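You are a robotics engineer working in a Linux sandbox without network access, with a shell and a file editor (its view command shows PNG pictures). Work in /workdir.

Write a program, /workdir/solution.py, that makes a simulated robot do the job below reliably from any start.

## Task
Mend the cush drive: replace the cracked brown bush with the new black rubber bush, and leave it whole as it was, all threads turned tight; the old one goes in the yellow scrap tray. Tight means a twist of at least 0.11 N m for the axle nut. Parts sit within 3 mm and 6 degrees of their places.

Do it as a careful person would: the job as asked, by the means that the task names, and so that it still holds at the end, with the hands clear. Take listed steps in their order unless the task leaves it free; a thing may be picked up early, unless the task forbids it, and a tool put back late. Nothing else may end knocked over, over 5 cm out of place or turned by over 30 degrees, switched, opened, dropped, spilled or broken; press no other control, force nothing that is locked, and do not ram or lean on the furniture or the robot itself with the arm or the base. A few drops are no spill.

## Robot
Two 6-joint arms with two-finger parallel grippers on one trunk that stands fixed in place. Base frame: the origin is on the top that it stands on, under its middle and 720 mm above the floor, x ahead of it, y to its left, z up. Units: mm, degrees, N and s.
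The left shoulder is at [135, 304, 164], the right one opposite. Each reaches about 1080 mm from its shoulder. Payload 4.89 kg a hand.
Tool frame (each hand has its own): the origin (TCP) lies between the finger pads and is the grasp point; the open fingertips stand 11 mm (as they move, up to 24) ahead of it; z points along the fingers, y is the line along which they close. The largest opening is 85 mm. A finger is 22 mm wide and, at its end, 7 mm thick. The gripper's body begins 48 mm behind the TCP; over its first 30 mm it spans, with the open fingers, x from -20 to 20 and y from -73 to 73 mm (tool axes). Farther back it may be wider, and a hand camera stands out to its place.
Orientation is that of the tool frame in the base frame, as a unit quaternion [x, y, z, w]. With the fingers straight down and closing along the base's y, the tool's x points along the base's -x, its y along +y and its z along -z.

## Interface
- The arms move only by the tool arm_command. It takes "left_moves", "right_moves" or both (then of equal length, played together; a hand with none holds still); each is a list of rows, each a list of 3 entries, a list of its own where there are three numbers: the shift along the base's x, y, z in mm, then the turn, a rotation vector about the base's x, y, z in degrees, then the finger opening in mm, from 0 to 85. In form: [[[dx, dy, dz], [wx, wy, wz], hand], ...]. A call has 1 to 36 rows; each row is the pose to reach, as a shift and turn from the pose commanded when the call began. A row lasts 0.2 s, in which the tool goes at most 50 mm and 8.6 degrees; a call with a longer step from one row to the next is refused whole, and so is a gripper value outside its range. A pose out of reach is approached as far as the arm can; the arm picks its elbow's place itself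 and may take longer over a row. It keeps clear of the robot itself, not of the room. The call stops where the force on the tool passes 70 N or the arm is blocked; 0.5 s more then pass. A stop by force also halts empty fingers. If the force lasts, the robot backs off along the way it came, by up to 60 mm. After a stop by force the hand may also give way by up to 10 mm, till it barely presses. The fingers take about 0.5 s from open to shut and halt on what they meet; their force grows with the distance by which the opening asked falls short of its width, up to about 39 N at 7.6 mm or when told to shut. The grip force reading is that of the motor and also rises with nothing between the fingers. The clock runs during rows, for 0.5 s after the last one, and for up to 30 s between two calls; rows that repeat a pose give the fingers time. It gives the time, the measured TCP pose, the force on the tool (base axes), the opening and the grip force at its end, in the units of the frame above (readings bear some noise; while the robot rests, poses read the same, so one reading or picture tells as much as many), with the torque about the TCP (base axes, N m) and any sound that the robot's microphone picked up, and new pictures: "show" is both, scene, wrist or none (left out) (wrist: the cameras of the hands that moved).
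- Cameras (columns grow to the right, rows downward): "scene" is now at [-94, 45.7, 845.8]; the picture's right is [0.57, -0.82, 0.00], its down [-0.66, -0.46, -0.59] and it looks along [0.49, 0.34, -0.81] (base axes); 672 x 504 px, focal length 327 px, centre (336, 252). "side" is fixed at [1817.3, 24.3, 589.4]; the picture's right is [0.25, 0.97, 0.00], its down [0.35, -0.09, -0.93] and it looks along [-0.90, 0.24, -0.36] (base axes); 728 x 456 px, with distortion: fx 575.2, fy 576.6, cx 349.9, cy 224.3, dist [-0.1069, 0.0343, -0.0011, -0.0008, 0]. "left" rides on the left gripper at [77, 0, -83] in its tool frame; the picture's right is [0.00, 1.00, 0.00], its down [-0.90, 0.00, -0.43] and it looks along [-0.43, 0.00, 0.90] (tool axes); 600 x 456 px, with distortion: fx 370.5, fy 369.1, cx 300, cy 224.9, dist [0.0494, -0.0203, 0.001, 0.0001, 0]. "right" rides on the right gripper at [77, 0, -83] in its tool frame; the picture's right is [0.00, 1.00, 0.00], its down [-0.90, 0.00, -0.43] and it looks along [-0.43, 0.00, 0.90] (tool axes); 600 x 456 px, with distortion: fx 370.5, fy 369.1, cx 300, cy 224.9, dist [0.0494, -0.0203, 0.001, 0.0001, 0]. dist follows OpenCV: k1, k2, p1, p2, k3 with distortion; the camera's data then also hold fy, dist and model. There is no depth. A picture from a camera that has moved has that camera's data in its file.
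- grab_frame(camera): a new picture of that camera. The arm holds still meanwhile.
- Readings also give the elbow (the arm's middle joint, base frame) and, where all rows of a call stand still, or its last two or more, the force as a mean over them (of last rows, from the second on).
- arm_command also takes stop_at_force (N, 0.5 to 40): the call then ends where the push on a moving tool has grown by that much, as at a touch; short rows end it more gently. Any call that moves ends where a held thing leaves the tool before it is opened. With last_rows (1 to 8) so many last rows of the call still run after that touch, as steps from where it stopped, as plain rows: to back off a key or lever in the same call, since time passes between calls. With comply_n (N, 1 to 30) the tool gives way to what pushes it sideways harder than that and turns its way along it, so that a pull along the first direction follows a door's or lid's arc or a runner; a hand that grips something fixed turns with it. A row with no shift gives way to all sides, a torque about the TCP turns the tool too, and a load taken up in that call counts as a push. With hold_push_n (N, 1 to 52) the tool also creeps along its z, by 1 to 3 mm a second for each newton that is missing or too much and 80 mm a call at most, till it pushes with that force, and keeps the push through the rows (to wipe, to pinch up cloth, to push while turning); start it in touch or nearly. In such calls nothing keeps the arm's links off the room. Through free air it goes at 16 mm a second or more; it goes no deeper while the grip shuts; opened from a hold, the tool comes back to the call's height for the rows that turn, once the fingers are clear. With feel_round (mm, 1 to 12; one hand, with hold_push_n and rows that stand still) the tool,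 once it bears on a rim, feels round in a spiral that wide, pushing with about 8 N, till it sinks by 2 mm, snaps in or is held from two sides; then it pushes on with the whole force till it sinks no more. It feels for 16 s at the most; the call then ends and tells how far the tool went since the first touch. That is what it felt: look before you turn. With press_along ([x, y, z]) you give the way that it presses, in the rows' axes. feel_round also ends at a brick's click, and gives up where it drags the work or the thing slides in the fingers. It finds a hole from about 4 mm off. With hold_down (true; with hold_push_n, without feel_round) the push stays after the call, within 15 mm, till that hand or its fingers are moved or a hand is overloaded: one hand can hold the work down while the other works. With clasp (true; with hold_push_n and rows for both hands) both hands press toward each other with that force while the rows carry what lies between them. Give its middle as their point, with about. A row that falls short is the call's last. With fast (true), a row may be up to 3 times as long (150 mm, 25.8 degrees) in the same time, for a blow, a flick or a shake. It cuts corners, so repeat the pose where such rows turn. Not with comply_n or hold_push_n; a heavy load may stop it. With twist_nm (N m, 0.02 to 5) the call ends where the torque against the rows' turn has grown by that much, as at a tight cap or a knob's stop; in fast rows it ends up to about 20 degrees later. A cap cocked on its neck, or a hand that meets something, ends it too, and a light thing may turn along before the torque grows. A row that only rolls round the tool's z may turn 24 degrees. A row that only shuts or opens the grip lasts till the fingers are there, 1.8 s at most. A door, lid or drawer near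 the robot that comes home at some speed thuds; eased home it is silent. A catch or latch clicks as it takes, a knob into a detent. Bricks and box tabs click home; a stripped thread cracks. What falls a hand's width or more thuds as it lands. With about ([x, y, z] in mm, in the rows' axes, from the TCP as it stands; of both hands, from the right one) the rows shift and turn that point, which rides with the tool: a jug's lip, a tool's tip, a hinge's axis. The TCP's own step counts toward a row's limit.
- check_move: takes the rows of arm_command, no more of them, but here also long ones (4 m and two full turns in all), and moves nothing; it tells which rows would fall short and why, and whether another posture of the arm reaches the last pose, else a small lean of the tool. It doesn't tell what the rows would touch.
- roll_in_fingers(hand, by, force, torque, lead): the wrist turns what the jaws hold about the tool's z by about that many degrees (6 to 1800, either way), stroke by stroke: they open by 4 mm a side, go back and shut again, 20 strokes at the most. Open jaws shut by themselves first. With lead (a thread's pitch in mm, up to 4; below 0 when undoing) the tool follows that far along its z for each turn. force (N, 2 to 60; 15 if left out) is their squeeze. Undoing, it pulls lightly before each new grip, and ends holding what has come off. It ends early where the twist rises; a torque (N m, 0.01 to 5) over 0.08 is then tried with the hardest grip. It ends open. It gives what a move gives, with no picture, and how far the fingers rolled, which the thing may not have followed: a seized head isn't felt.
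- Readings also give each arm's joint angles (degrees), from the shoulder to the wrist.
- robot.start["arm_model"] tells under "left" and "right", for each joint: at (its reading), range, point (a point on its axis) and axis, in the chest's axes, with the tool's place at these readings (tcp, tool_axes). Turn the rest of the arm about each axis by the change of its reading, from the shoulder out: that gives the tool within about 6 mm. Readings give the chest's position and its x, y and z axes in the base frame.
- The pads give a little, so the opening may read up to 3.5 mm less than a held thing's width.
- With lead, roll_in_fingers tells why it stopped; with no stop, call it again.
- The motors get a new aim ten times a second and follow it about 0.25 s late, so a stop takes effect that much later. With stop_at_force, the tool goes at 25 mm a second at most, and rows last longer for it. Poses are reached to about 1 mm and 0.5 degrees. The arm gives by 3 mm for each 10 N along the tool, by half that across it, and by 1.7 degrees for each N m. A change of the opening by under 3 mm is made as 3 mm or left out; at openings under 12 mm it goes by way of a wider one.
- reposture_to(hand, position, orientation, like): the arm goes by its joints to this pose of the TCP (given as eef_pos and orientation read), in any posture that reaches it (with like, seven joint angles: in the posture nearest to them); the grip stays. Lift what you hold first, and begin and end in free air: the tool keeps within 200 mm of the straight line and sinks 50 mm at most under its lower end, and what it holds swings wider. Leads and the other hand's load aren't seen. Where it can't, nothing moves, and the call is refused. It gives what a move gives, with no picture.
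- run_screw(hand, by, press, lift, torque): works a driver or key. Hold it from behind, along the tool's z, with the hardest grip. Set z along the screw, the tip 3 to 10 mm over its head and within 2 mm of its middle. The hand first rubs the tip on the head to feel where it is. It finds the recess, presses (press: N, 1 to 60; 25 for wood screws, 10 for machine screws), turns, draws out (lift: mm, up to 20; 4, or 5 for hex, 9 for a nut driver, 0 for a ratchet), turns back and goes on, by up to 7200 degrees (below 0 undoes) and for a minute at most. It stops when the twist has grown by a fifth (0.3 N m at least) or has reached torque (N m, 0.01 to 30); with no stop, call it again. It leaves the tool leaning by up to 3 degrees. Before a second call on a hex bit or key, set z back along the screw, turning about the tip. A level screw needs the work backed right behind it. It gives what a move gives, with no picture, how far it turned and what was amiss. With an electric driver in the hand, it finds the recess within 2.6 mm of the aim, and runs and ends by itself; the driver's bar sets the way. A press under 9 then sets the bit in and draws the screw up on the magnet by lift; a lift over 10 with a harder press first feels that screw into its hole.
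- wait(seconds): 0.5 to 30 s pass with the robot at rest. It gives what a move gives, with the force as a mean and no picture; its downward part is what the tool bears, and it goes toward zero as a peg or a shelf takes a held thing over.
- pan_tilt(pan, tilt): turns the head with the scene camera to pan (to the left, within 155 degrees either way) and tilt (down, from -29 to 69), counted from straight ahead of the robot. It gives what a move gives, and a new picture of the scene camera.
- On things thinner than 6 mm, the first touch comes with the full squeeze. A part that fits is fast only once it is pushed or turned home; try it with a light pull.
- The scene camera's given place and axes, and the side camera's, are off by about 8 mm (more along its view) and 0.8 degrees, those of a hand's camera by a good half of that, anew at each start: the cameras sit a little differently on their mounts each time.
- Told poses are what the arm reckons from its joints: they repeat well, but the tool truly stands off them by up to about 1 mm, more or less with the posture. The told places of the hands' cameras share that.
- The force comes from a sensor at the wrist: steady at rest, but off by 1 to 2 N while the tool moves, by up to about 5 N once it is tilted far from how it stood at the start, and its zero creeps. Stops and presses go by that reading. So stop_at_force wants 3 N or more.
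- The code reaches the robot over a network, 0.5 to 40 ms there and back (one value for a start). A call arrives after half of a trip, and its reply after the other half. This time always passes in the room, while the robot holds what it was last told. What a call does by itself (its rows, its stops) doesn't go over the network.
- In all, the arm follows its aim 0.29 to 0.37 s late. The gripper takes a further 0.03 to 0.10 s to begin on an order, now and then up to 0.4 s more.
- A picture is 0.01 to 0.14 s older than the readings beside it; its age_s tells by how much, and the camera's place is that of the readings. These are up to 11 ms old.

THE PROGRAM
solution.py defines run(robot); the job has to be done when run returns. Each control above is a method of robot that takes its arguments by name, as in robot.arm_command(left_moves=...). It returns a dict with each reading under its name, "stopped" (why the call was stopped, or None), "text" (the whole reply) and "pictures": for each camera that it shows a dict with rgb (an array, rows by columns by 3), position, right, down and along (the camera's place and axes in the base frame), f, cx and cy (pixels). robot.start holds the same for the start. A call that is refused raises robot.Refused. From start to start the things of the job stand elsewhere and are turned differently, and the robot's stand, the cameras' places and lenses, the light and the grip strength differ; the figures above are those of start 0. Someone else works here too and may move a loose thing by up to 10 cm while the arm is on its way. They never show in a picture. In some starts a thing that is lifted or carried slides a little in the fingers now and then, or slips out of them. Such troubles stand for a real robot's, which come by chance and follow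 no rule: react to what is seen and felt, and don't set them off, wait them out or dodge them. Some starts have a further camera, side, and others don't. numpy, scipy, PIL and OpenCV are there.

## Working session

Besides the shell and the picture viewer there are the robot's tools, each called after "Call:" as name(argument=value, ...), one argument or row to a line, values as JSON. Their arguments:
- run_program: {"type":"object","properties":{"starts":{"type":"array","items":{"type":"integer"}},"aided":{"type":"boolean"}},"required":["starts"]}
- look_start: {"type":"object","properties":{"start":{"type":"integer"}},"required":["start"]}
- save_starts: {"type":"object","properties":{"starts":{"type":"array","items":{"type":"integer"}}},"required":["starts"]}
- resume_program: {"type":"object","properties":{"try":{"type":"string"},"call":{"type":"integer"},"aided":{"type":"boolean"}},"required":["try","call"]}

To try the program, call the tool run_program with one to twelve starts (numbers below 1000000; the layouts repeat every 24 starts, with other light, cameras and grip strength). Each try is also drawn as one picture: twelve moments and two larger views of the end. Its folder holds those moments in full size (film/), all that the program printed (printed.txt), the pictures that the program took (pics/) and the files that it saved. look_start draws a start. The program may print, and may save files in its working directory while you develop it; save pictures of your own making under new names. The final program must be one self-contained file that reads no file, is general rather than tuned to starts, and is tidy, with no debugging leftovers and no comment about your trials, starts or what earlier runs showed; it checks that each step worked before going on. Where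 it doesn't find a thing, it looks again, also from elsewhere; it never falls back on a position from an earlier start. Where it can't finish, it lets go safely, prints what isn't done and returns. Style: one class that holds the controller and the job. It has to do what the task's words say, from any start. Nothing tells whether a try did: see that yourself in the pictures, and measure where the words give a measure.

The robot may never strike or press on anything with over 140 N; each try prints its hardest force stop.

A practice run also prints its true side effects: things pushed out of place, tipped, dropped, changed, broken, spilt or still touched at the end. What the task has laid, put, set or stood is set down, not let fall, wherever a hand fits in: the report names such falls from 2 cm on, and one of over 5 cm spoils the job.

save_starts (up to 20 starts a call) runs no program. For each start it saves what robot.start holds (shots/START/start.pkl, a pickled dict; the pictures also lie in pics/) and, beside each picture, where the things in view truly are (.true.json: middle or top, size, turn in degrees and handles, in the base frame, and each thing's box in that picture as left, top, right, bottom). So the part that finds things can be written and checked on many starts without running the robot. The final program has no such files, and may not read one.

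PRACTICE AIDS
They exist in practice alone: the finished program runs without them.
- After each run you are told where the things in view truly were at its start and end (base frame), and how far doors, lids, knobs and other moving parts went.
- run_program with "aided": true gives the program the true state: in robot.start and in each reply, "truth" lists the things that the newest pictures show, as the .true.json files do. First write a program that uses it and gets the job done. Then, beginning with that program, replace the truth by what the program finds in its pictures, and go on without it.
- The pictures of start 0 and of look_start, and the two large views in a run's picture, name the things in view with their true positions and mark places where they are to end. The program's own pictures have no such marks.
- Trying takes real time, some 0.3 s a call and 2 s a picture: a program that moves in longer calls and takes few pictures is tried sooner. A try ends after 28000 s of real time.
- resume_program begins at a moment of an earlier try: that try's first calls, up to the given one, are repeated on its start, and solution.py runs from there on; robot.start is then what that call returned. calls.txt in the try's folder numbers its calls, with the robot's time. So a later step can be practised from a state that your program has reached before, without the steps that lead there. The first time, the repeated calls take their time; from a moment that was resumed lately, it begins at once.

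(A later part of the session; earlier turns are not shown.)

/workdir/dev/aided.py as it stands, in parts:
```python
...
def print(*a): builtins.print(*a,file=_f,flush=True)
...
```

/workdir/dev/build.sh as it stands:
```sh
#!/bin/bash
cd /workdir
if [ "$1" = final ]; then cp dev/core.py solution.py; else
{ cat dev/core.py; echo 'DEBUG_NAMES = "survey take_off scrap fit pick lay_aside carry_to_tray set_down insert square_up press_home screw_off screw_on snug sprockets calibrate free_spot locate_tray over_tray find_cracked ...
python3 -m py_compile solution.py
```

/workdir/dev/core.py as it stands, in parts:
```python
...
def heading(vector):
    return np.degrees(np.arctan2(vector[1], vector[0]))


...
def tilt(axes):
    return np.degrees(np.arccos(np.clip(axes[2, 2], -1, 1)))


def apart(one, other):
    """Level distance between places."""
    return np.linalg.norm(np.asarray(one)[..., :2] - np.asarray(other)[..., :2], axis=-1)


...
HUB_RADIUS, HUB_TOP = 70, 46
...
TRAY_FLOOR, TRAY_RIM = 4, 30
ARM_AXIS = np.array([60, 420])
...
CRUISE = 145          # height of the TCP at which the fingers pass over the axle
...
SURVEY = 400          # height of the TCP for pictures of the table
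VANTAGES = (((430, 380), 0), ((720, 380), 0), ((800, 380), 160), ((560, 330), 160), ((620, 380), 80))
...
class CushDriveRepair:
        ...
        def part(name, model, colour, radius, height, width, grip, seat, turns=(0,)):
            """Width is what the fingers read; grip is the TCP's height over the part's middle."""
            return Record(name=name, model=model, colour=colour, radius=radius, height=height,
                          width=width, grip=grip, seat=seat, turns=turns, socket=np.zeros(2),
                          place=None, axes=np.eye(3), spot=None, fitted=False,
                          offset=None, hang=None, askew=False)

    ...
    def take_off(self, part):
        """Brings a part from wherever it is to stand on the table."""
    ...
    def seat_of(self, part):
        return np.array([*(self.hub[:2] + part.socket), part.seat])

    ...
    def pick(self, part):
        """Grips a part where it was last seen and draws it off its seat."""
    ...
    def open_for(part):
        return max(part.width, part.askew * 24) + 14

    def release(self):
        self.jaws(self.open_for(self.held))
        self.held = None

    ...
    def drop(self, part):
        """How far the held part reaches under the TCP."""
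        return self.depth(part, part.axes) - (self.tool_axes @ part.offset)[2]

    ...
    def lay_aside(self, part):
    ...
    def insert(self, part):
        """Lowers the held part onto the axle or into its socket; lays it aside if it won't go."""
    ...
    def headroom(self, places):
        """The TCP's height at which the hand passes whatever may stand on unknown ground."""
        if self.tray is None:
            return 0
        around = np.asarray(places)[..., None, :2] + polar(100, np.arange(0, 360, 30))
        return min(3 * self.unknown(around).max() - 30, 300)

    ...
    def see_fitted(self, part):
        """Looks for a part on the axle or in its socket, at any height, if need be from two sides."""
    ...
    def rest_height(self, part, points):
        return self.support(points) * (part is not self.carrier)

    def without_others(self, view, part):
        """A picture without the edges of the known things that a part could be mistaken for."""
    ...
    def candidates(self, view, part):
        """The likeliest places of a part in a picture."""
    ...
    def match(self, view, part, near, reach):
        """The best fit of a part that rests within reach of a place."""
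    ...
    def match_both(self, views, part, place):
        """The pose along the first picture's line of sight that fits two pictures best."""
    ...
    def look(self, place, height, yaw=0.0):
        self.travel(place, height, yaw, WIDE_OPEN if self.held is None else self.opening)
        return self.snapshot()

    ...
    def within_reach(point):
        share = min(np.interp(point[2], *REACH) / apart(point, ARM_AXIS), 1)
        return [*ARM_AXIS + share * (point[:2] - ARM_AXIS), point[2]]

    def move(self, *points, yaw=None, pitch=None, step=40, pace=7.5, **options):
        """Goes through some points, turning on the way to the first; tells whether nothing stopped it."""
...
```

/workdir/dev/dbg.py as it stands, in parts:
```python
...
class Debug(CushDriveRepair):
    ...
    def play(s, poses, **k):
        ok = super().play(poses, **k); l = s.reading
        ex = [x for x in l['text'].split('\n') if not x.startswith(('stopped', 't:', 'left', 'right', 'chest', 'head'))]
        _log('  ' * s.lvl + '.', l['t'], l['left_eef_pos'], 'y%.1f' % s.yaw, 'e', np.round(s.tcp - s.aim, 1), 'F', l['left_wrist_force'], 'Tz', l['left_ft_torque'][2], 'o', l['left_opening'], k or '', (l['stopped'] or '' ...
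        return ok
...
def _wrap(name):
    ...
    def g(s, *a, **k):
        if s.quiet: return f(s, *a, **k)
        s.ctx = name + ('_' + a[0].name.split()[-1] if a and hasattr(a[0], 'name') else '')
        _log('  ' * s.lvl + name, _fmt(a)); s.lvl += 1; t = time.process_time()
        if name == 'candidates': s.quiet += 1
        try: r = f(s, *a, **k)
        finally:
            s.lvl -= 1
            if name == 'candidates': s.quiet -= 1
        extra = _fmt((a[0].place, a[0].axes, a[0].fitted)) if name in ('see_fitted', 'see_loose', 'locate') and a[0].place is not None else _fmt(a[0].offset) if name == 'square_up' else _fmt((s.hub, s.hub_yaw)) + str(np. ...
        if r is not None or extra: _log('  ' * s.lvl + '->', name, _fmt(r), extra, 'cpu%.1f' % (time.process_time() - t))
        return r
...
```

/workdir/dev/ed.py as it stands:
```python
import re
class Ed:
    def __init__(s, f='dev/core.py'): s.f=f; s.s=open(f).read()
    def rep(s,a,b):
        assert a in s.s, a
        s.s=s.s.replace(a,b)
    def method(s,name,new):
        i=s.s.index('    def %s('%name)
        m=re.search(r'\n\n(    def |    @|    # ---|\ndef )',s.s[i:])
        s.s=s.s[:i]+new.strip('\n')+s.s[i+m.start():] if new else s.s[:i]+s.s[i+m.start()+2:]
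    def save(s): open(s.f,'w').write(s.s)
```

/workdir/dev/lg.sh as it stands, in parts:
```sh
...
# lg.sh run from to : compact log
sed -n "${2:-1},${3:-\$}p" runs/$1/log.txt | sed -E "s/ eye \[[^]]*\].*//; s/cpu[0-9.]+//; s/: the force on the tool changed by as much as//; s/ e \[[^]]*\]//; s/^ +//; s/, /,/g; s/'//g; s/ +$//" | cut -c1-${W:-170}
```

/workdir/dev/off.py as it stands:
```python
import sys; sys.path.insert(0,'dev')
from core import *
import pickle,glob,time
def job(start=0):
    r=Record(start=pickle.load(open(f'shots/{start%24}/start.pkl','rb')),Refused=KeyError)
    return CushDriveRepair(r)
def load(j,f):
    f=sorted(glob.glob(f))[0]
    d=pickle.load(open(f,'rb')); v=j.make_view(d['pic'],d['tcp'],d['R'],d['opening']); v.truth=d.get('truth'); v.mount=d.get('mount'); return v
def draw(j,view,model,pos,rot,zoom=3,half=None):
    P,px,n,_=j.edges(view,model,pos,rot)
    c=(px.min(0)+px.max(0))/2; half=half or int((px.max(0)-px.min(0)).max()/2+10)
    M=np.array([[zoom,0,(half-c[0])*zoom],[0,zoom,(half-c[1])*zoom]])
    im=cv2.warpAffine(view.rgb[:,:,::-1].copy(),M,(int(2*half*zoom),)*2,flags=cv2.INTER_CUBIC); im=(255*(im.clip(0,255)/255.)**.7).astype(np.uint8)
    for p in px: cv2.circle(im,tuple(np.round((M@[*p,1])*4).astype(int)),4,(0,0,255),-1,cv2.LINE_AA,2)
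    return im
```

Call:
run_program(
  starts=[24,25,26,27,28,29,31,32,34,35,36,37],
  aided=true,
)

```text
start 24: the program ran to its end; ended at 398 s after 221 calls; force stops 1, the hardest at 70 N; side effects: none; picture: runs/017_start24/film.png
truly, at the start (base frame, mm): sprocket carrier middle [700.0, 375.0, 59.0], turned 0.0 degrees; wheel spacer middle [700.0, 375.0, 83.0], turned 0.0 degrees; thick axle washer middle [700.0, 375.0, 93.0], turned 0.0 degrees; black rubber bush middle [728.0, 403.0, 44.0], turned 0.0 degrees; black rubber bush middle [795.0, 260.0, 12.0], turned 150.0 degrees; axle nut middle [700.0, 375.0, 102.0], turned 0.0 degrees; cracked brown bush middle [728.0, 347.0, 44.0], turned 0.0 degrees; scrap top [920.0, 375.0, 4.0], turned 0.0 degrees; leaflet middle [789.0, 635.0, 133.0], turned 12.0 degrees
truly, at the end (base frame, mm): sprocket carrier middle [700.0, 375.0, 59.0], turned 0.0 degrees; wheel spacer middle [700.0, 375.0, 83.0], turned 0.0 degrees; thick axle washer middle [700.0, 375.0, 93.0], turned 6.0 degrees; black rubber bush middle [728.0, 403.0, 44.0], turned 0.0 degrees; black rubber bush middle [728.0, 347.0, 44.0], turned 105.0 degrees; axle nut middle [388.0, 393.0, 6.0], turned 90.0 degrees; cracked brown bush middle [925.0, 374.0, 16.0], turned 45.0 degrees; scrap top [920.0, 375.0, 4.0], turned 0.0 degrees
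Stopped: the hand doesn't get the axle nut where it is to go. Not done: fit the axle nut.

start 25: the program ran to its end; ended at 142 s after 74 calls; force stops 0; side effects: cd nut is still touched; picture: runs/017_start25/film.png
truly, at the start (base frame, mm): sprocket carrier middle [700.0, 375.0, 59.0], turned 0.0 degrees; wheel spacer middle [700.0, 375.0, 83.0], turned 0.0 degrees; thick axle washer middle [700.0, 375.0, 93.0], turned 0.0 degrees; black rubber bush middle [735.0, 251.0, 12.0], turned -64.0 degrees; axle nut middle [700.0, 375.0, 102.0], turned 0.0 degrees; cracked brown bush middle [728.0, 347.0, 44.0], turned 0.0 degrees; scrap top [920.0, 375.0, 4.0], turned 0.0 degrees
truly, at the end (base frame, mm): sprocket carrier middle [700.0, 375.0, 59.0], turned 0.0 degrees; wheel spacer middle [700.0, 375.0, 83.0], turned 0.0 degrees; thick axle washer middle [700.0, 375.0, 93.0], turned 0.0 degrees; black rubber bush middle [735.0, 251.0, 12.0], turned -64.0 degrees; axle nut middle [586.0, 262.0, 276.0], turned -97.0 degrees; cracked brown bush middle [728.0, 347.0, 44.0], turned 0.0 degrees; scrap top [920.0, 375.0, 4.0], turned 0.0 degrees
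Stopped: the hand doesn't get the axle nut where it is to go. Not done: take off the axle nut; take off the washer; take off the spacer; take off the sprocket carrier; put the cracked bush in the tray; fit the new bush; fit the sprocket carrier; fit the spacer; fit the washer; fit the axle nut.
While letting go: the hand doesn't get the axle nut where it is to go.

start 26: the program ran to its end; ended at 456 s after 257 calls; force stops 0; side effects: none; picture: runs/017_start26/film.png
truly, at the start (base frame, mm): sprocket carrier middle [700.0, 375.0, 59.0], turned 0.0 degrees; wheel spacer middle [700.0, 375.0, 83.0], turned 0.0 degrees; thick axle washer middle [700.0, 375.0, 93.0], turned 0.0 degrees; black rubber bush middle [556.0, 406.0, 12.0], turned 130.0 degrees; axle nut middle [700.0, 375.0, 102.0], turned 0.0 degrees; cracked brown bush middle [728.0, 347.0, 44.0], turned 0.0 degrees; scrap top [920.0, 375.0, 4.0], turned 0.0 degrees; leaflet middle [693.0, 691.0, 133.0], turned 3.0 degrees
truly, at the end (base frame, mm): sprocket carrier middle [700.0, 375.0, 59.0], turned 0.0 degrees; wheel spacer middle [700.0, 375.0, 83.0], turned 14.0 degrees; thick axle washer middle [700.0, 375.0, 93.0], turned -1.0 degrees; axle nut middle [700.0, 375.0, 102.0], turned -104.0 degrees; cracked brown bush middle [924.0, 377.0, 16.0], turned 45.0 degrees; scrap top [920.0, 375.0, 4.0], turned 0.0 degrees; yellow scrap tray middle [920.0, 375.0, 15.0], turned 0.0 degrees; leaflet middle [693.0, 691.0, 133.0], turned 3.0 degrees
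The cush drive is mended and the axle nut is tight.

start 27: the program ran to its end; ended at 437 s after 247 calls; force stops 0; side effects: none; picture: runs/017_start27/film.png
truly, at the start (base frame, mm): sprocket carrier middle [700.0, 375.0, 59.0], turned 0.0 degrees; wheel spacer middle [700.0, 375.0, 83.0], turned 0.0 degrees; thick axle washer middle [700.0, 375.0, 93.0], turned 0.0 degrees; black rubber bush middle [428.0, 442.0, 12.0], turned 89.0 degrees; axle nut middle [700.0, 375.0, 102.0], turned 0.0 degrees; cracked brown bush middle [728.0, 347.0, 44.0], turned 0.0 degrees; scrap top [920.0, 375.0, 4.0], turned 0.0 degrees; leaflet middle [619.0, 618.0, 133.0], turned 6.0 degrees
truly, at the end (base frame, mm): sprocket carrier middle [700.0, 375.0, 59.0], turned 0.0 degrees; wheel spacer middle [700.0, 375.0, 83.0], turned 0.0 degrees; thick axle washer middle [700.0, 375.0, 93.0], turned 0.0 degrees; black rubber bush middle [728.0, 347.0, 44.0], turned 44.0 degrees; axle nut middle [700.0, 375.0, 102.0], turned -101.0 degrees; cracked brown bush middle [924.0, 376.0, 16.0], turned 45.0 degrees; scrap top [920.0, 375.0, 4.0], turned 0.0 degrees; leaflet middle [619.0, 618.0, 133.0], turned 6.0 degrees; yellow scrap tray middle [920.0, 375.0, 15.0], turned 0.0 degrees
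The cush drive is mended and the axle nut is tight.

start 28: the program ran to its end; ended at 468 s after 253 calls; force stops 0; side effects: none; picture: runs/017_start28/film.png
truly, at the start (base frame, mm): sprocket carrier middle [700.0, 425.0, 59.0], turned 0.0 degrees; wheel spacer middle [700.0, 425.0, 83.0], turned 0.0 degrees; thick axle washer middle [700.0, 425.0, 93.0], turned 0.0 degrees; black rubber bush middle [672.0, 397.0, 44.0], turned 0.0 degrees; black rubber bush middle [585.0, 341.0, 12.0], turned -88.0 degrees; axle nut middle [700.0, 425.0, 102.0], turned 0.0 degrees; scrap top [920.0, 425.0, 4.0], turned 0.0 degrees; leaflet middle [572.0, 753.0, 133.0], turned 5.0 degrees
truly, at the end (base frame, mm): sprocket carrier middle [700.0, 425.0, 59.0], turned 0.0 degrees; wheel spacer middle [700.0, 425.0, 83.0], turned 0.0 degrees; thick axle washer middle [700.0, 424.0, 93.0], turned -1.0 degrees; black rubber bush middle [672.0, 397.0, 44.0], turned 0.0 degrees; black rubber bush middle [728.0, 397.0, 44.0], turned -134.0 degrees; axle nut middle [700.0, 425.0, 102.0], turned -80.0 degrees; cracked brown bush middle [922.0, 427.0, 16.0], turned 45.0 degrees; scrap top [920.0, 425.0, 4.0], turned 0.0 degrees; yellow scrap tray middle [920.0, 425.0, 15.0], turned 0.0 degrees; leaflet middle [572.0, 753.0, 133.0], turned 5.0 degrees
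The cush drive is mended and the axle nut is tight.

start 29: the program ran to its end; ended at 427 s after 252 calls; force stops 0; side effects: none; picture: runs/017_start29/film.png
truly, at the start (base frame, mm): sprocket carrier middle [700.0, 375.0, 59.0], turned 0.0 degrees; wheel spacer middle [700.0, 375.0, 83.0], turned 0.0 degrees; thick axle washer middle [700.0, 375.0, 93.0], turned 0.0 degrees; black rubber bush middle [728.0, 403.0, 44.0], turned 0.0 degrees; black rubber bush middle [520.0, 324.0, 12.0], turned 134.0 degrees; axle nut middle [700.0, 375.0, 102.0], turned 0.0 degrees; cracked brown bush middle [728.0, 347.0, 44.0], turned 0.0 degrees; scrap top [920.0, 375.0, 4.0], turned 0.0 degrees
truly, at the end (base frame, mm): sprocket carrier middle [700.0, 375.0, 59.0], turned 0.0 degrees; wheel spacer middle [700.0, 375.0, 83.0], turned 0.0 degrees; thick axle washer middle [700.0, 375.0, 93.0], turned 0.0 degrees; black rubber bush middle [728.0, 403.0, 44.0], turned 0.0 degrees; black rubber bush middle [728.0, 347.0, 44.0], turned 89.0 degrees; axle nut middle [700.0, 375.0, 102.0], turned -105.0 degrees; cracked brown bush middle [923.0, 375.0, 16.0], turned 45.0 degrees; scrap top [920.0, 375.0, 4.0], turned 0.0 degrees; yellow scrap tray middle [920.0, 375.0, 15.0], turned 0.0 degrees; leaflet middle [738.0, 689.0, 133.0], turned -16.0 degrees
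The cush drive is mended and the axle nut is tight.

start 31: the program ran to its end; ended at 430 s after 245 calls; force stops 0; side effects: none; picture: runs/017_start31/film.png
truly, at the start (base frame, mm): sprocket carrier middle [700.0, 375.0, 59.0], turned 0.0 degrees; wheel spacer middle [700.0, 375.0, 83.0], turned 0.0 degrees; thick axle washer middle [700.0, 375.0, 93.0], turned 0.0 degrees; black rubber bush middle [435.0, 372.0, 12.0], turned -116.0 degrees; axle nut middle [700.0, 375.0, 102.0], turned 0.0 degrees; cracked brown bush middle [728.0, 347.0, 44.0], turned 0.0 degrees; scrap top [920.0, 375.0, 4.0], turned 0.0 degrees; leaflet middle [741.0, 645.0, 133.0], turned -5.0 degrees
truly, at the end (base frame, mm): sprocket carrier middle [700.0, 375.0, 59.0], turned 0.0 degrees; wheel spacer middle [700.0, 375.0, 83.0], turned 0.0 degrees; thick axle washer middle [701.0, 375.0, 93.0], turned -1.0 degrees; black rubber bush middle [728.0, 347.0, 44.0], turned -161.0 degrees; axle nut middle [700.0, 375.0, 102.0], turned -101.0 degrees; cracked brown bush middle [923.0, 374.0, 16.0], turned 45.0 degrees; scrap top [920.0, 375.0, 4.0], turned 0.0 degrees; leaflet middle [741.0, 645.0, 133.0], turned -5.0 degrees; yellow scrap tray middle [920.0, 375.0, 15.0], turned 0.0 degrees
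The cush drive is mended and the axle nut is tight.

start 32: the program ran to its end; ended at 519 s after 283 calls; force stops 0; side effects: none; picture: runs/017_start32/film.png
truly, at the start (base frame, mm): sprocket carrier middle [700.0, 375.0, 59.0], turned 0.0 degrees; wheel spacer middle [700.0, 375.0, 83.0], turned 0.0 degrees; thick axle washer middle [700.0, 375.0, 93.0], turned 0.0 degrees; black rubber bush middle [728.0, 403.0, 44.0], turned 0.0 degrees; black rubber bush middle [498.0, 267.0, 12.0], turned 7.0 degrees; axle nut middle [700.0, 375.0, 102.0], turned 0.0 degrees; cracked brown bush middle [728.0, 347.0, 44.0], turned 0.0 degrees; scrap top [920.0, 375.0, 4.0], turned 0.0 degrees; leaflet middle [701.0, 586.0, 133.0], turned -1.0 degrees
truly, at the end (base frame, mm): sprocket carrier middle [700.0, 375.0, 59.0], turned 0.0 degrees; wheel spacer middle [700.0, 375.0, 83.0], turned 0.0 degrees; thick axle washer middle [700.0, 375.0, 93.0], turned -1.0 degrees; black rubber bush middle [728.0, 403.0, 44.0], turned 0.0 degrees; black rubber bush middle [728.0, 347.0, 44.0], turned -37.0 degrees; axle nut middle [700.0, 375.0, 102.0], turned 35.0 degrees; cracked brown bush middle [924.0, 374.0, 16.0], turned 45.0 degrees; scrap top [920.0, 375.0, 4.0], turned 0.0 degrees; leaflet middle [701.0, 586.0, 133.0], turned -1.0 degrees; yellow scrap tray middle [920.0, 375.0, 15.0], turned 0.0 degrees
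The cush drive is mended and the axle nut is tight.

start 34: the program ran to its end; ended at 445 s after 244 calls; force stops 0; side effects: none; picture: runs/017_start34/film.png
truly, at the start (base frame, mm): sprocket carrier middle [700.0, 375.0, 59.0], turned 0.0 degrees; wheel spacer middle [700.0, 375.0, 83.0], turned 0.0 degrees; thick axle washer middle [700.0, 375.0, 93.0], turned 0.0 degrees; black rubber bush middle [481.0, 336.0, 12.0], turned -45.0 degrees; axle nut middle [700.0, 375.0, 102.0], turned 0.0 degrees; scrap top [920.0, 375.0, 4.0], turned 0.0 degrees
truly, at the end (base frame, mm): sprocket carrier middle [700.0, 375.0, 59.0], turned 0.0 degrees; wheel spacer middle [700.0, 375.0, 83.0], turned 0.0 degrees; thick axle washer middle [700.0, 375.0, 93.0], turned 0.0 degrees; black rubber bush middle [728.0, 347.0, 44.0], turned -90.0 degrees; axle nut middle [700.0, 375.0, 102.0], turned -88.0 degrees; cracked brown bush middle [922.0, 375.0, 16.0], turned 45.0 degrees; scrap top [920.0, 375.0, 4.0], turned 0.0 degrees; leaflet middle [678.0, 663.0, 133.0], turned 7.0 degrees; yellow scrap tray middle [920.0, 375.0, 15.0], turned 0.0 degrees
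The cush drive is mended and the axle nut is tight.

start 35: the program ran to its end; ended at 143 s after 75 calls; force stops 0; side effects: none; picture: runs/017_start35/film.png
truly, at the start (base frame, mm): sprocket carrier middle [700.0, 375.0, 59.0], turned 0.0 degrees; wheel spacer middle [700.0, 375.0, 83.0], turned 0.0 degrees; thick axle washer middle [700.0, 375.0, 93.0], turned 0.0 degrees; black rubber bush middle [672.0, 347.0, 44.0], turned 0.0 degrees; black rubber bush middle [513.0, 382.0, 12.0], turned 97.0 degrees; axle nut middle [700.0, 375.0, 102.0], turned 0.0 degrees; scrap top [920.0, 375.0, 4.0], turned 0.0 degrees
truly, at the end (base frame, mm): sprocket carrier middle [700.0, 375.0, 59.0], turned 0.0 degrees; wheel spacer middle [700.0, 375.0, 83.0], turned 0.0 degrees; thick axle washer middle [700.0, 375.0, 93.0], turned 0.0 degrees; black rubber bush middle [672.0, 347.0, 44.0], turned 0.0 degrees; black rubber bush middle [513.0, 382.0, 12.0], turned 97.0 degrees; axle nut middle [576.0, 258.0, 6.0], turned 90.0 degrees; scrap top [920.0, 375.0, 4.0], turned 0.0 degrees
Stopped: the hand doesn't get the axle nut where it is to go. Not done: take off the axle nut; take off the washer; take off the spacer; take off the sprocket carrier; put the cracked bush in the tray; fit the new bush; fit the sprocket carrier; fit the spacer; fit the washer; fit the axle nut.

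start 36: the program ran to its end; ended at 463 s after 261 calls; force stops 0; side effects: none; picture: runs/017_start36/film.png
truly, at the start (base frame, mm): sprocket carrier middle [700.0, 375.0, 59.0], turned 0.0 degrees; wheel spacer middle [700.0, 375.0, 83.0], turned 0.0 degrees; thick axle washer middle [700.0, 375.0, 93.0], turned 0.0 degrees; black rubber bush middle [728.0, 403.0, 44.0], turned 0.0 degrees; black rubber bush middle [388.0, 364.0, 12.0], turned 117.0 degrees; axle nut middle [700.0, 375.0, 102.0], turned 0.0 degrees; cracked brown bush middle [728.0, 347.0, 44.0], turned 0.0 degrees; scrap top [920.0, 375.0, 4.0], turned 0.0 degrees; leaflet middle [678.0, 694.0, 133.0], turned 20.0 degrees
truly, at the end (base frame, mm): sprocket carrier middle [700.0, 375.0, 59.0], turned 0.0 degrees; wheel spacer middle [700.0, 375.0, 83.0], turned -9.0 degrees; thick axle washer middle [700.0, 375.0, 93.0], turned -1.0 degrees; black rubber bush middle [728.0, 403.0, 44.0], turned 0.0 degrees; black rubber bush middle [728.0, 347.0, 44.0], turned 75.0 degrees; axle nut middle [700.0, 375.0, 102.0], turned -102.0 degrees; cracked brown bush middle [924.0, 374.0, 16.0], turned 36.0 degrees; scrap top [920.0, 375.0, 4.0], turned 0.0 degrees; yellow scrap tray middle [920.0, 375.0, 15.0], turned 0.0 degrees; leaflet middle [678.0, 694.0, 133.0], turned 20.0 degrees
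The cush drive is mended and the axle nut is tight.

start 37: the program ran to its end; ended at 277 s after 157 calls; force stops 2, the hardest at 85 N; side effects: none; picture: runs/017_start37/film.png
truly, at the start (base frame, mm): sprocket carrier middle [700.0, 375.0, 59.0], turned 0.0 degrees; wheel spacer middle [700.0, 375.0, 83.0], turned 0.0 degrees; thick axle washer middle [700.0, 375.0, 93.0], turned 0.0 degrees; black rubber bush middle [728.0, 403.0, 44.0], turned 0.0 degrees; black rubber bush middle [565.0, 337.0, 12.0], turned 72.0 degrees; axle nut middle [700.0, 375.0, 102.0], turned 0.0 degrees; cracked brown bush middle [728.0, 347.0, 44.0], turned 0.0 degrees; scrap top [920.0, 375.0, 4.0], turned 0.0 degrees; leaflet middle [638.0, 700.0, 133.0], turned -3.0 degrees
truly, at the end (base frame, mm): sprocket carrier middle [451.0, 393.0, 18.0], turned 0.0 degrees; wheel spacer middle [577.0, 396.0, 6.0], turned 0.0 degrees; thick axle washer middle [520.0, 276.0, 4.0], turned 0.0 degrees; black rubber bush middle [728.0, 403.0, 44.0], turned 0.0 degrees; black rubber bush middle [672.0, 403.0, 44.0], turned 0.0 degrees; black rubber bush middle [672.0, 347.0, 44.0], turned 0.0 degrees; black rubber bush middle [740.0, 268.0, 12.0], turned 31.0 degrees; axle nut middle [578.0, 276.0, 6.0], turned 154.0 degrees; cracked brown bush middle [925.0, 376.0, 16.0], turned 39.0 degrees; scrap top [920.0, 375.0, 4.0], turned 0.0 degrees; yellow scrap tray middle [920.0, 375.0, 15.0], turned 0.0 degrees
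Stopped: the hand doesn't get the new bush where it is to go. Not done: fit the new bush; fit the sprocket carrier; fit the spacer; fit the washer; fit the axle nut.
```

```bash
cd /workdir; for s in 24 25 35 37; do echo "== $s"; tail -n 22 runs/017_start$s/log.txt | sed -E "s/^ +//; s/, /,/g; s/ eye .*//; s/cpu.*//" | cut -c1-190; done
```

```text
== 24
. 371.7 [389.0,392.9,145.0] y0.0 e [ 0.1 -0.1  0. ] F [0.3,0.4,0.5] Tz 0.01 o 85.1   
PIC v33
match (v33,axle nut,[388.9,393.0,6.0],15)
-> match (0.80,[388.9,393.2,6.0],yaw30.3 tilt0)  
-> see_loose True ([388.9,393.2,6.0],yaw30.3 tilt0,False) 
-> locate None ([388.9,393.2,6.0],yaw30.3 tilt0,False) 
pick (axle nut)
. 373.3 [389.0,393.0,63.5] y0.3 e [ 0.1 -0.2  0. ] F [0.2,0.5,0.3] Tz 0.01 o 30.4   
. 375.5 [389.0,392.9,28.5] y0.3 e [ 0.1 -0.3  0. ] F [0.2,0.2,0.6] Tz 0.01 o 30.4 {'stop_at_force': 8}  
. 376.6 [389.0,392.9,28.6] y0.3 e [ 0.1 -0.3  0.1] F [0.2,0.1,0.6] Tz 0.0 o 16.7   
-> pick True  
insert (axle nut)
. 378.2 [388.8,392.9,76.3] y0.3 e [-0.1 -0.3 -0.2] F [0.3,0.4,-0.7] Tz -0.01 o 16.7   
. 384.7 [680.6,379.1,147.6] y184.2 e [0. 0. 0.] F [0.0,0.3,-0.1] Tz 0.0 o 16.7   
lay_aside (axle nut)
. 385.5 [680.6,379.0,147.6] y184.2 e [ 0.  -0.1 -0. ] F [0.2,0.2,-0.2] Tz -0.01 o 16.7   
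. 391.8 [388.0,393.0,76.6] y0.0 e [-0.4 -0.3 -0. ] F [0.0,0.0,-0.2] Tz 0.0 o 16.7   
set_down (axle nut,0)
. 394.8 [388.4,392.9,26.8] y-0.1 e [0. 0. 0.] F [0.0,0.4,0.6] Tz 0.01 o 16.7 {'stop_at_force': 4} row 12 : the force on the tool passed its limit at 70 ['stops so far: 1,the hardest at 70 N'
. 395.6 [388.2,392.9,26.8] y-0.1 e [-0.2  0.   0. ] F [0.3,0.2,0.0] Tz 0.01 o 31.1   ['stops so far: 1,the hardest at 70 N']
-> set_down True  
. 397.7 [388.2,393.0,300.2] y-0.1 e [-0.2  0.1  0.2] F [0.2,0.3,-0.3] Tz 0.0 o 31.1   ['stops so far: 1,the hardest at 70 N']
== 25
. 111.2 [699.7,374.5,132.1] y174.1 e [-0.1 -0.1  0.2] F [-0.1,0.1,-0.8] Tz -0.02 o 16.8   
. 112.2 [699.7,374.5,132.1] y174.1 e [-0.1 -0.1 -2.8] F [1.0,0.1,-8.9] Tz 0.02 o 16.8   
. 113.1 [699.7,374.5,132.1] y174.1 e [-0.1 -0.1  0.2] F [-0.8,-0.2,-2.1] Tz 0.0 o 16.8   
. 114.1 [699.7,374.5,132.1] y174.1 e [-0.1 -0.1  0.2] F [0.1,-0.2,-0.7] Tz 0.0 o 29.2   
. 117.6 [699.8,374.4,131.9] y-125.9 e [ 0.1 -0.3  0. ] F [-0.2,0.2,-0.5] Tz 0.0 o 29.2   
. 119.0 [699.5,374.5,132.0] y-125.9 e [-0.2 -0.1  0.1] F [-0.1,0.4,-0.1] Tz -0.01 o 16.8   
. 122.5 [699.8,374.8,133.0] y174.1 e [ 0.1  0.2 -0.1] F [0.0,-0.5,0.1] Tz -0.02 o 16.8   
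. 123.5 [699.8,374.8,133.0] y174.1 e [ 0.1  0.2 -3.1] F [1.3,-0.3,-8.0] Tz 0.01 o 16.8   
. 124.4 [699.8,374.8,133.0] y174.1 e [ 0.1  0.2 -0.1] F [-0.7,-0.6,-1.0] Tz 0.01 o 16.8   
. 125.4 [699.8,374.8,133.0] y174.1 e [ 0.1  0.2 -0.1] F [0.2,-0.6,0.1] Tz 0.0 o 29.2   
. 128.9 [699.9,374.5,133.7] y-125.9 e [ 0.2 -0.2  0.6] F [-0.5,-0.3,-0.2] Tz -0.02 o 29.2   
. 129.9 [699.8,374.6,133.8] y-125.9 e [ 0.1 -0.   0.5] F [-0.9,0.3,0.0] Tz -0.02 o 16.8   
. 133.4 [699.7,374.7,134.9] y174.0 e [-0.   0.1  0.4] F [-0.2,-0.4,-0.5] Tz -0.01 o 16.8   
. 134.4 [699.8,374.5,137.5] y174.0 e [ 0.1 -0.1 -0. ] F [-0.1,0.0,0.1] Tz -0.01 o 16.8   
-> pick True  
lay_aside (axle nut)
. 135.5 [699.7,374.6,147.4] y174.0 e [-0.  -0.  -0.1] F [-0.3,-0.7,-0.2] Tz -0.02 o 16.8   
. 137.9 [592.9,267.3,77.0] y173.6 e [0. 0. 0.] F [0.9,0.6,0.3] Tz -0.01 o 16.8   
lay_aside (axle nut)
. 138.8 [593.0,267.0,76.9] y173.6 e [ 0.1 -0.3  0.3] F [0.1,0.3,0.8] Tz -0.01 o 16.8   
. 139.8 [586.4,261.1,76.2] y173.1 e [0. 0. 0.] F [0.3,-0.4,-0.1] Tz -0.02 o 16.8   
. 141.7 [586.0,262.0,300.2] y173.1 e [-0.4  0.9  0.2] F [0.1,0.3,0.0] Tz -0.01 o 16.8   
== 35
. 112.7 [699.6,375.6,132.3] y-125.9 e [-0.5  0.2  0.2] F [0.0,-0.5,-0.1] Tz -0.01 o 29.2   
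. 113.6 [700.1,375.2,132.5] y-125.9 e [ 0.2 -0.3  0.3] F [2.2,-1.4,1.0] Tz -0.01 o 16.7   
. 117.1 [700.4,375.1,133.3] y173.9 e [ 0.5 -0.4 -0.1] F [-0.2,-0.4,0.5] Tz -0.02 o 16.7   
. 118.2 [700.4,375.1,133.4] y173.9 e [ 0.5 -0.4 -3. ] F [0.8,-0.6,-7.7] Tz 0.02 o 16.7   
. 119.0 [700.4,375.1,133.3] y173.9 e [ 0.5 -0.4 -0.1] F [-1.0,-0.5,-0.6] Tz 0.01 o 16.7   
. 120.1 [699.9,375.0,133.8] y173.9 e [-0.  -0.5  0.4] F [0.1,0.2,1.0] Tz 0.01 o 29.2   
. 123.6 [699.7,375.5,133.7] y-126.1 e [-0.4  0.1  0.3] F [0.6,-0.7,0.7] Tz 0.0 o 29.2   
. 125.1 [700.2,375.1,133.9] y-126.1 e [ 0.2 -0.3  0.4] F [2.6,-1.8,1.2] Tz -0.01 o 16.7   
. 128.6 [700.5,375.3,135.0] y174.0 e [ 0.5 -0.1  0.2] F [-0.4,-0.2,0.5] Tz -0.01 o 16.7   
. 129.7 [700.4,375.5,137.7] y174.0 e [ 0.4  0.1 -0.1] F [-0.5,-0.5,0.7] Tz -0.02 o 16.7   
-> pick True  
lay_aside (axle nut)
. 130.5 [700.3,375.5,148.0] y174.0 e [0.3 0.1 0.4] F [-0.1,-0.1,0.0] Tz 0.0 o 16.7   
. 133.0 [583.8,266.4,76.4] y173.3 e [0. 0. 0.] F [0.2,-0.2,0.0] Tz -0.01 o 16.7   
lay_aside (axle nut)
. 133.9 [584.0,266.6,76.3] y173.3 e [ 0.2  0.2 -0.3] F [0.2,-0.4,0.1] Tz -0.01 o 16.7   
. 137.3 [577.4,258.8,76.4] y0.0 e [ 0.3  0.4 -0.2] F [0.3,-0.6,0.4] Tz -0.01 o 16.7   
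set_down (axle nut,0)
. 140.2 [577.3,258.6,29.9] y0.0 e [0.1 0.1 0. ] F [0.0,-0.3,1.5] Tz 0.0 o 16.7 {'stop_at_force': 4} row 12 : the force on the tool changed by as much as  
. 141.1 [577.2,258.6,29.8] y0.0 e [ 0.   0.1 -0.1] F [-0.3,0.1,0.8] Tz -0.01 o 31.3   
-> set_down True  
. 143.2 [576.3,259.0,300.4] y0.0 e [-0.9  0.5  0.4] F [0.5,-0.3,-0.2] Tz -0.01 o 31.3   
== 37
PIC v25
match_both ((v24,v25),new bush,[770.2,300.9,23.5])
-> match_both (0.40,[767.2,304.7,4.0],yaw91.3 tilt77)  
-> see_loose True ([767.2,304.7,4.0],yaw91.3 tilt77,False) 
-> locate None ([767.2,304.7,4.0],yaw91.3 tilt77,False) 
pick (new bush)
. 261.9 [767.7,304.9,138.6] y-88.7 e [ 0.5  0.2 -0.4] F [-1.2,0.5,-0.9] Tz 0.0 o 40.7   
. 266.9 [767.5,304.4,32.0] y-88.7 e [ 0.3 -0.3  0.2] F [-0.2,0.7,-0.2] Tz 0.0 o 40.7 {'stop_at_force': 8}  
. 268.2 [768.8,304.5,33.3] y-88.7 e [ 1.6 -0.2  1.5] F [2.4,-0.1,0.7] Tz -0.02 o 11.1   
-> pick True  
lay_aside (new bush)
free_spot (new bush)
-> free_spot [390.9,275.9]  
free_spot (new bush)
-> free_spot [390.9,275.9]  
. 271.2 [769.1,304.7,34.7] y-88.7 e [0. 0. 0.] F [-2.2,0.7,-1.6] Tz -0.04 o 11.1  row 6 : the force on the tool passed its limit at 84  ['stops so far: 1,the hardest at 84 N']
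lay_aside (new bush)
free_spot (new bush)
-> free_spot [390.9,275.9]  
. 274.2 [769.4,304.9,40.2] y-88.7 e [0. 0. 0.] F [-0.1,-0.1,1.8] Tz -0.02 o 0.0  row 5 : the force on the tool passed its limit at 85  ['stops so far: 2,the hardest at 85 N']
. 275.1 [769.0,304.8,35.9] y-88.7 e [-0.4 -0.1 -4.3] F [-0.7,-0.1,-0.3] Tz 0.01 o 39.9   ['stops so far: 2,the hardest at 85 N']
. 277.1 [768.8,304.3,296.3] y-88.7 e [-0.6 -0.6 -3.7] F [-0.6,-0.1,-1.0] Tz -0.01 o 39.9   ['stops so far: 2,the hardest at 85 N']
```

```bash
cd /workdir; n=$(grep -n "^fit (new bush)" runs/017_start37/log.txt | cut -d: -f1); sed -n "$n,\$p" runs/017_start37/log.txt | head -52 | sed -E "s/^ +//; s/, /,/g; s/ eye \[[^]]*\]//; s/cpu.*//; s/\('(carrier|nut|washer|spacer|tray)'[^)]*\)//g; s/ e \[[^]]*\]//" | cut -c1-190; python3 - <<'E'
import pickle
print({(tuple(s['chest position']),tuple(s['arm_model']['left']['point'][0])) for s in [pickle.load(open(f'/workdir/shots/{i}/start.pkl','rb')) for i in range(24)]})
E
```

```text
fit (new bush)
locate (new bush)
see_loose (new bush,[564.3,337.1,12.0])
. 228.1 [564.1,337.3,144.5] y15.6 F [-0.4,-0.1,-0.7] Tz 0.0 o 84.8   
PIC v21    ('bush',[565.0,337.0,12.0],72.0,0)  ('bush',[925.0,376.0,16.0],39.0,0) 
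match (v21,new bush,[564.3,337.1,12.0],15)
-> match (0.87,[564.4,336.7,12.0],yaw0.0 tilt0)  
-> see_loose True ([564.4,336.7,12.0],yaw0.0 tilt0,False) 
-> locate None ([564.4,336.7,12.0],yaw0.0 tilt0,False) 
pick (new bush)
. 229.8 [564.2,336.5,74.3] y0.0 F [0.0,0.0,-0.5] Tz 0.0 o 39.7   
. 231.9 [564.6,337.0,39.9] y0.0 F [-0.7,-0.3,-0.5] Tz 0.01 o 39.7 {'stop_at_force': 8}  
. 232.9 [564.5,336.9,40.1] y0.0 F [-1.4,0.0,0.2] Tz 0.0 o 26.0   
-> pick True  
insert (new bush)
. 234.6 [564.3,336.9,88.0] y0.0 F [-0.2,0.6,-1.0] Tz -0.03 o 26.0   
. 238.4 [776.1,290.2,87.3] y-44.8 F [-0.5,0.3,-0.7] Tz 0.01 o 15.5  row 17 : the held thing left the tool; the commanded  
. 239.3 [776.3,290.4,87.3] y-44.8 F [-0.6,0.5,-0.8] Tz 0.0 o 39.7   
-> insert False  
locate (new bush)
see_loose (new bush,[776.1,290.3,59.8])
. 240.5 [775.8,290.3,145.4] y-44.8 F [-1.0,-0.2,-0.7] Tz -0.02 o 39.7   
. 246.2 [775.7,290.7,144.7] y132.0 F [-0.5,0.3,-0.6] Tz -0.02 o 84.8   
PIC v22    ('bush',[740.0,268.0,12.0],31.0,0)  ('bush',[925.0,376.0,16.0],39.0,0) 
match (v22,new bush,[776.1,290.3,59.8],15)
-> match (0.39,[770.8,299.3,23.5],yaw88.9 tilt73)  
. 249.3 [770.8,299.6,145.1] y62.0 F [-0.3,0.1,-0.3] Tz -0.02 o 84.8   
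PIC v23    ('bush',[740.0,268.0,12.0],31.0,0)  ('bush',[925.0,376.0,16.0],39.0,0) 
match_both ((v22,v23),new bush,[770.8,299.3,23.5])
-> match_both (0.40,[767.0,304.7,3.6],yaw89.5 tilt76)  
-> see_loose True ([767.0,304.7,3.6],yaw89.5 tilt76,False) 
-> locate None ([767.0,304.7,3.6],yaw89.5 tilt76,False) 
take_off (new bush)
locate (new bush)
see_loose (new bush,[767.0,304.7,3.6])
. 253.0 [767.0,305.3,145.5] y133.7 F [0.0,0.1,-0.8] Tz -0.02 o 84.8   
PIC v24    ('bush',[740.0,268.0,12.0],31.0,0)  ('bush',[925.0,376.0,16.0],39.0,0) 
match (v24,new bush,[767.0,304.7,3.6],15)
-> match (0.39,[770.2,300.9,23.5],yaw89.5 tilt77)  
. 256.1 [769.9,300.8,144.9] y63.7 F [-0.8,0.4,-0.6] Tz -0.02 o 84.8   
PIC v25    ('bush',[740.0,268.0,12.0],31.0,0)  ('bush',[925.0,376.0,16.0],39.0,0) 
match_both ((v24,v25),new bush,[770.2,300.9,23.5])
-> match_both (0.40,[767.2,304.7,4.0],yaw91.3 tilt77)  
-> see_loose True ([767.2,304.7,4.0],yaw91.3 tilt77,False) 
-> locate None ([767.2,304.7,4.0],yaw91.3 tilt77,False) 
pick (new bush)
. 261.9 [767.7,304.9,138.6] y-88.7 F [-1.2,0.5,-0.9] Tz 0.0 o 40.7   
. 266.9 [767.5,304.4,32.0] y-88.7 F [-0.2,0.7,-0.2] Tz 0.0 o 40.7 {'stop_at_force': 8}  
. 268.2 [768.8,304.5,33.3] y-88.7 F [2.4,-0.1,0.7] Tz -0.02 o 11.1   
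-> pick True  
lay_aside (new bush)
free_spot (new bush)
{((-0.1, -0.0, 164.0), (60.0, 420.0, 0.0)), ((0.2, -0.0, 163.9), (60.0, 420.0, 0.0)), ((0.1, -0.1, 164.0), (60.0, 420.0, 0.0)), ((0.1, 0.0, 163.8), (60.0, 420.0, 0.0)), ((-0.1, -0.0, 164.2), (60.0, 420.0, 0.0)), ((-0.1, 0.0, 163.9), (60.0, 420.0, 0.0)), ((-0.1, -0.1, 164.1), (60.0, 420.0, 0.0)), ((0.0, 0.0, 164.1), (60.0, 420.0, 0.0)), ((-0.0, 0.1, 164.0), (60.0, 420.0, 0.0)), ((0.0, -0.0, 163.9), (60.0, 420.0, 0.0)), ((0.1, 0.1, 164.1), (60.0, 420.0, 0.0)), ((-0.0, -0.2, 163.8), (60.0, 420.0, 0.0)), ((-0.1, 0.1, 164.0), (60.0, 420.0, 0.0)), ((-0.1, -0.0, 164.1), (60.0, 420.0, 0.0)), ((0.1, -0.2, 164.0), (60.0, 420.0, 0.0)), ((0.0, -0.1, 164.0), (60.0, 420.0, 0.0)), ((-0.2, 0.0, 163.9), (60.0, 420.0, 0.0)), ((0.1, -0.0, 163.9), (60.0, 420.0, 0.0)), ((-0.0, 0.2, 164.2), (60.0, 420.0, 0.0)), ((0.2, -0.1, 163.9), (60.0, 420.0, 0.0)), ((0.1, 0.1, 164.0), (60.0, 420.0, 0.0))}
```

```bash
cd /workdir; python3 - <<'E'
import sys; sys.path.insert(0,'dev')
from ed import Ed
e=Ed()
# wrist range by geometry
e.method("roll_range",'''
    def roll_range(self, place=None, spare=9):
        """The yaws that the wrist's last joint allows at a place, or where the hand is."""
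        arm = np.asarray(self.aim if place is None else place)[:2] - ARM_AXIS
        middle = heading(arm) + np.degrees(np.arcsin(min(ARM_OFFSET / np.linalg.norm(arm), 1)))
        return middle - 175 + spare, middle + 175 - spare
''')
e.rep("ARM_AXIS = np.array([60, 420])\n","ARM_AXIS, ARM_OFFSET = np.array([60, 420]), 134    # the first joint, and the hand's offset from it\n")
e.rep("""            end = np.array([*self.within_reach(point), *angles])
""","""            point = self.within_reach(point)
            end = np.array([*point, np.clip(angles[0], *self.roll_range(point, 6)), angles[1]])
""")
e.rep("""        arrived = self.move(way[0], pitch=0, step=10) and self.play(poses)
""","""        poses = [(self.within_reach(place), np.clip(y, *self.roll_range(place, 6))) for place, y in poses]
        arrived = self.move(way[0], pitch=0, step=10) and self.play([(*pose, 0) for pose in poses])
""")
e.rep("poses = [(way[0], y, 0) for y in yaws] + [(place, yaw, 0) for place in way[1:]]","poses = [(way[0], y) for y in yaws] + [(place, yaw) for place in way[1:]]")
e.rep("poses = [(place, self.yaw, 0) for place in way[1:]] + [(way[-1], y, 0) for y in yaws]","poses = [(place, self.yaw) for place in way[1:]] + [(way[-1], y) for y in yaws]")
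e.rep("return [*ARM_AXIS + share * (point[:2] - ARM_AXIS), point[2]]","return np.array([*ARM_AXIS + share * (point[:2] - ARM_AXIS), point[2]])")
e.rep("yaw = self.roll_range()[1] if part is self.nut","yaw = self.roll_range(seat)[1] if part is self.nut")
e.rep("low = self.roll_range()[0]\n","low = self.roll_range(self.hub)[0]\n")
e.rep("""        return yaws[np.argmin(np.add(clashes, dislikes) + 0.01 * np.abs(yaws) + 1e6 * (np.abs(yaws - 10) > 158))]
""","""        barred = yaws != np.clip(yaws, *self.roll_range(place))
        return yaws[np.argmin(np.add(clashes, dislikes) + 0.01 * np.abs(yaws) + 1e6 * barred)]
""")
# gentler touches
e.rep("self.move([*self.aim[:2], rest - 8], step=5, stop_at_force=4)","self.move([*self.aim[:2], rest - 8], step=2.5, stop_at_force=4)")
e.rep("self.move([*self.aim[:2], bottom - 5], step=5, stop_at_force=force)","self.move([*self.aim[:2], bottom - 5], step=2.5, stop_at_force=force)")
e.rep("self.move([*seat[:2], top - 4], step=5, stop_at_force=5)","self.move([*seat[:2], top - 4], step=2.5, stop_at_force=5)")
# search, best first
e.method("locate",'''
    def locate(self, part, views=()):
        """Finds a part where it should be, else around there, else anywhere on the table."""
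        last = part.place
        if last is not None and last[2] > 30 and apart(last, self.seat_of(part)) < 70 and self.see_fitted(part):
            return
        part.fitted = False

        def pictures():
            yield from views
            if last is not None:
                for yaw in (0, 150, -90):
                    yield self.look(last, max(250, self.headroom(last)), yaw)
            for vantage, yaw in VANTAGES:
                yield self.look(vantage, SURVEY, yaw)

        def guesses():
            if last is not None:
                yield last
            for view in pictures():
                yield from self.candidates(self.without_others(view, part), part)

        tried, best = [], (0.37, None, None)
        for guess in guesses():
            if all(apart(guess, other) > 6 for other in tried):
                tried.append(guess)
                best = max(best, self.see_loose(part, guess), key=lambda sighting: sighting[0])
                if best[1] is not None and best[0] > 0.55 - 0.015 * len(tried):
                    break
        if best[1] is not None:
            _, part.place, part.axes = best
        elif last is None or not self.see_fitted(part):
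            raise RuntimeError(f"the {part.name} isn't found")
''')
e.method("see_loose",'''
    def see_loose(self, part, guess):
        """Merit and pose of a part near a place; seen from two sides unless it plainly stands there."""
        yaw = np.clip(heading(self.hub - guess), -150, 165) if apart(guess, self.hub) < 150 else 0
        height = max(CRUISE, self.rest_height(part, guess) + 110, self.headroom(guess))
        first = self.without_others(self.look(guess, height, yaw), part)
        merit, place, axes = self.match(first, part, guess, 15)
        if merit < 0.25:
            return 0.0, None, None
        if merit < 0.7 or tilt(axes) > 1 or self.rest_height(part, place) > TRAY_FLOOR:
            second = self.without_others(self.look(place, height, yaw + (70 if yaw < 60 else -70)), part)
            merit, place, axes = self.match_both([first, second], part, place)
        return merit - 0.06 * sum(apart(place, other) < 10 for other in self.gripped_at), place, axes
''')
e.rep("""(0, 1), (3, 2))
        return merit, place, axes""","""(0, 1), (3, 2))
        sunk = place[2] < min(resting, HUB_TOP) - 9
        return merit * (not sunk), place, axes""")
e.rep("self.blocked, self.close_views = [], []","self.blocked, self.close_views, self.gripped_at = [], [], []")
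e.rep("""        if not self.move(target, step=5, stop_at_force=8) and""","""        self.gripped_at.append(part.place)
        if not self.move(target, step=4, stop_at_force=8) and""")
e.rep("""            self.move(self.aim + [0, 0, 21], step=3)
""","""            self.move(self.aim + [0, 0, 21], step=3)
        elif not self.move(self.aim + [0, 0, 8], step=2, stop_at_force=25):
            self.release()
            return False
""")
e.rep("""        if 5 < width < self.open_for(part) - 5 if part.askew else -2 < width - part.width < 3.5:
            return True
""","""        low, high = part.width - 2, part.width + 3.5
        if part.askew:
            low, high = 0.6 * min(part.width, part.height), self.open_for(part) - 5
        if low < width < high:
            return True
""")
e.rep("""                self.take_off(part)
            if not (self.pick(part) and self.insert(part)):
""","""                if self.pick(part):
                    self.lay_aside(part)
                continue
            if not (self.pick(part) and self.insert(part)):
""")
e.rep("ATTEMPTS = 6","ATTEMPTS = 8")
e.rep("""            print(f"While letting go: {trouble}.")
""","""            print(f"While letting go: {trouble}.")
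        if self.held is not None:
            self.move([*self.aim[:2], self.drop(self.held)], step=2.5, stop_at_force=4)
            self.release()
""")
e.save()
E
sed -i "s/if name in ('see_fitted', 'see_loose', 'locate')/if name in ('see_fitted', 'locate')/" dev/dbg.py; python3 - <<'E'
import sys,re,glob; sys.path.insert(0,'/workdir/dev')
import os; os.chdir('/workdir')
from off import *
for s in (0,5,11):
    j=job(s); print(j.roll_range(), j.yaw-j.reading['left_joint angles'][-1])
print(j.roll_range([700,375]), j.roll_range([389,393]))
E
dev/build.sh dbg
```

```text
(np.float64(-133.30501149864054), np.float64(198.69498850135946)) 32.685408479171
(np.float64(-129.4122460680835), np.float64(202.5877539319165)) 36.6
(np.float64(-122.26235432561114), np.float64(209.73764567438886)) 43.7
(np.float64(-157.966474431009), np.float64(174.033525568991)) (np.float64(-146.74214249847648), np.float64(185.25785750152352))
```

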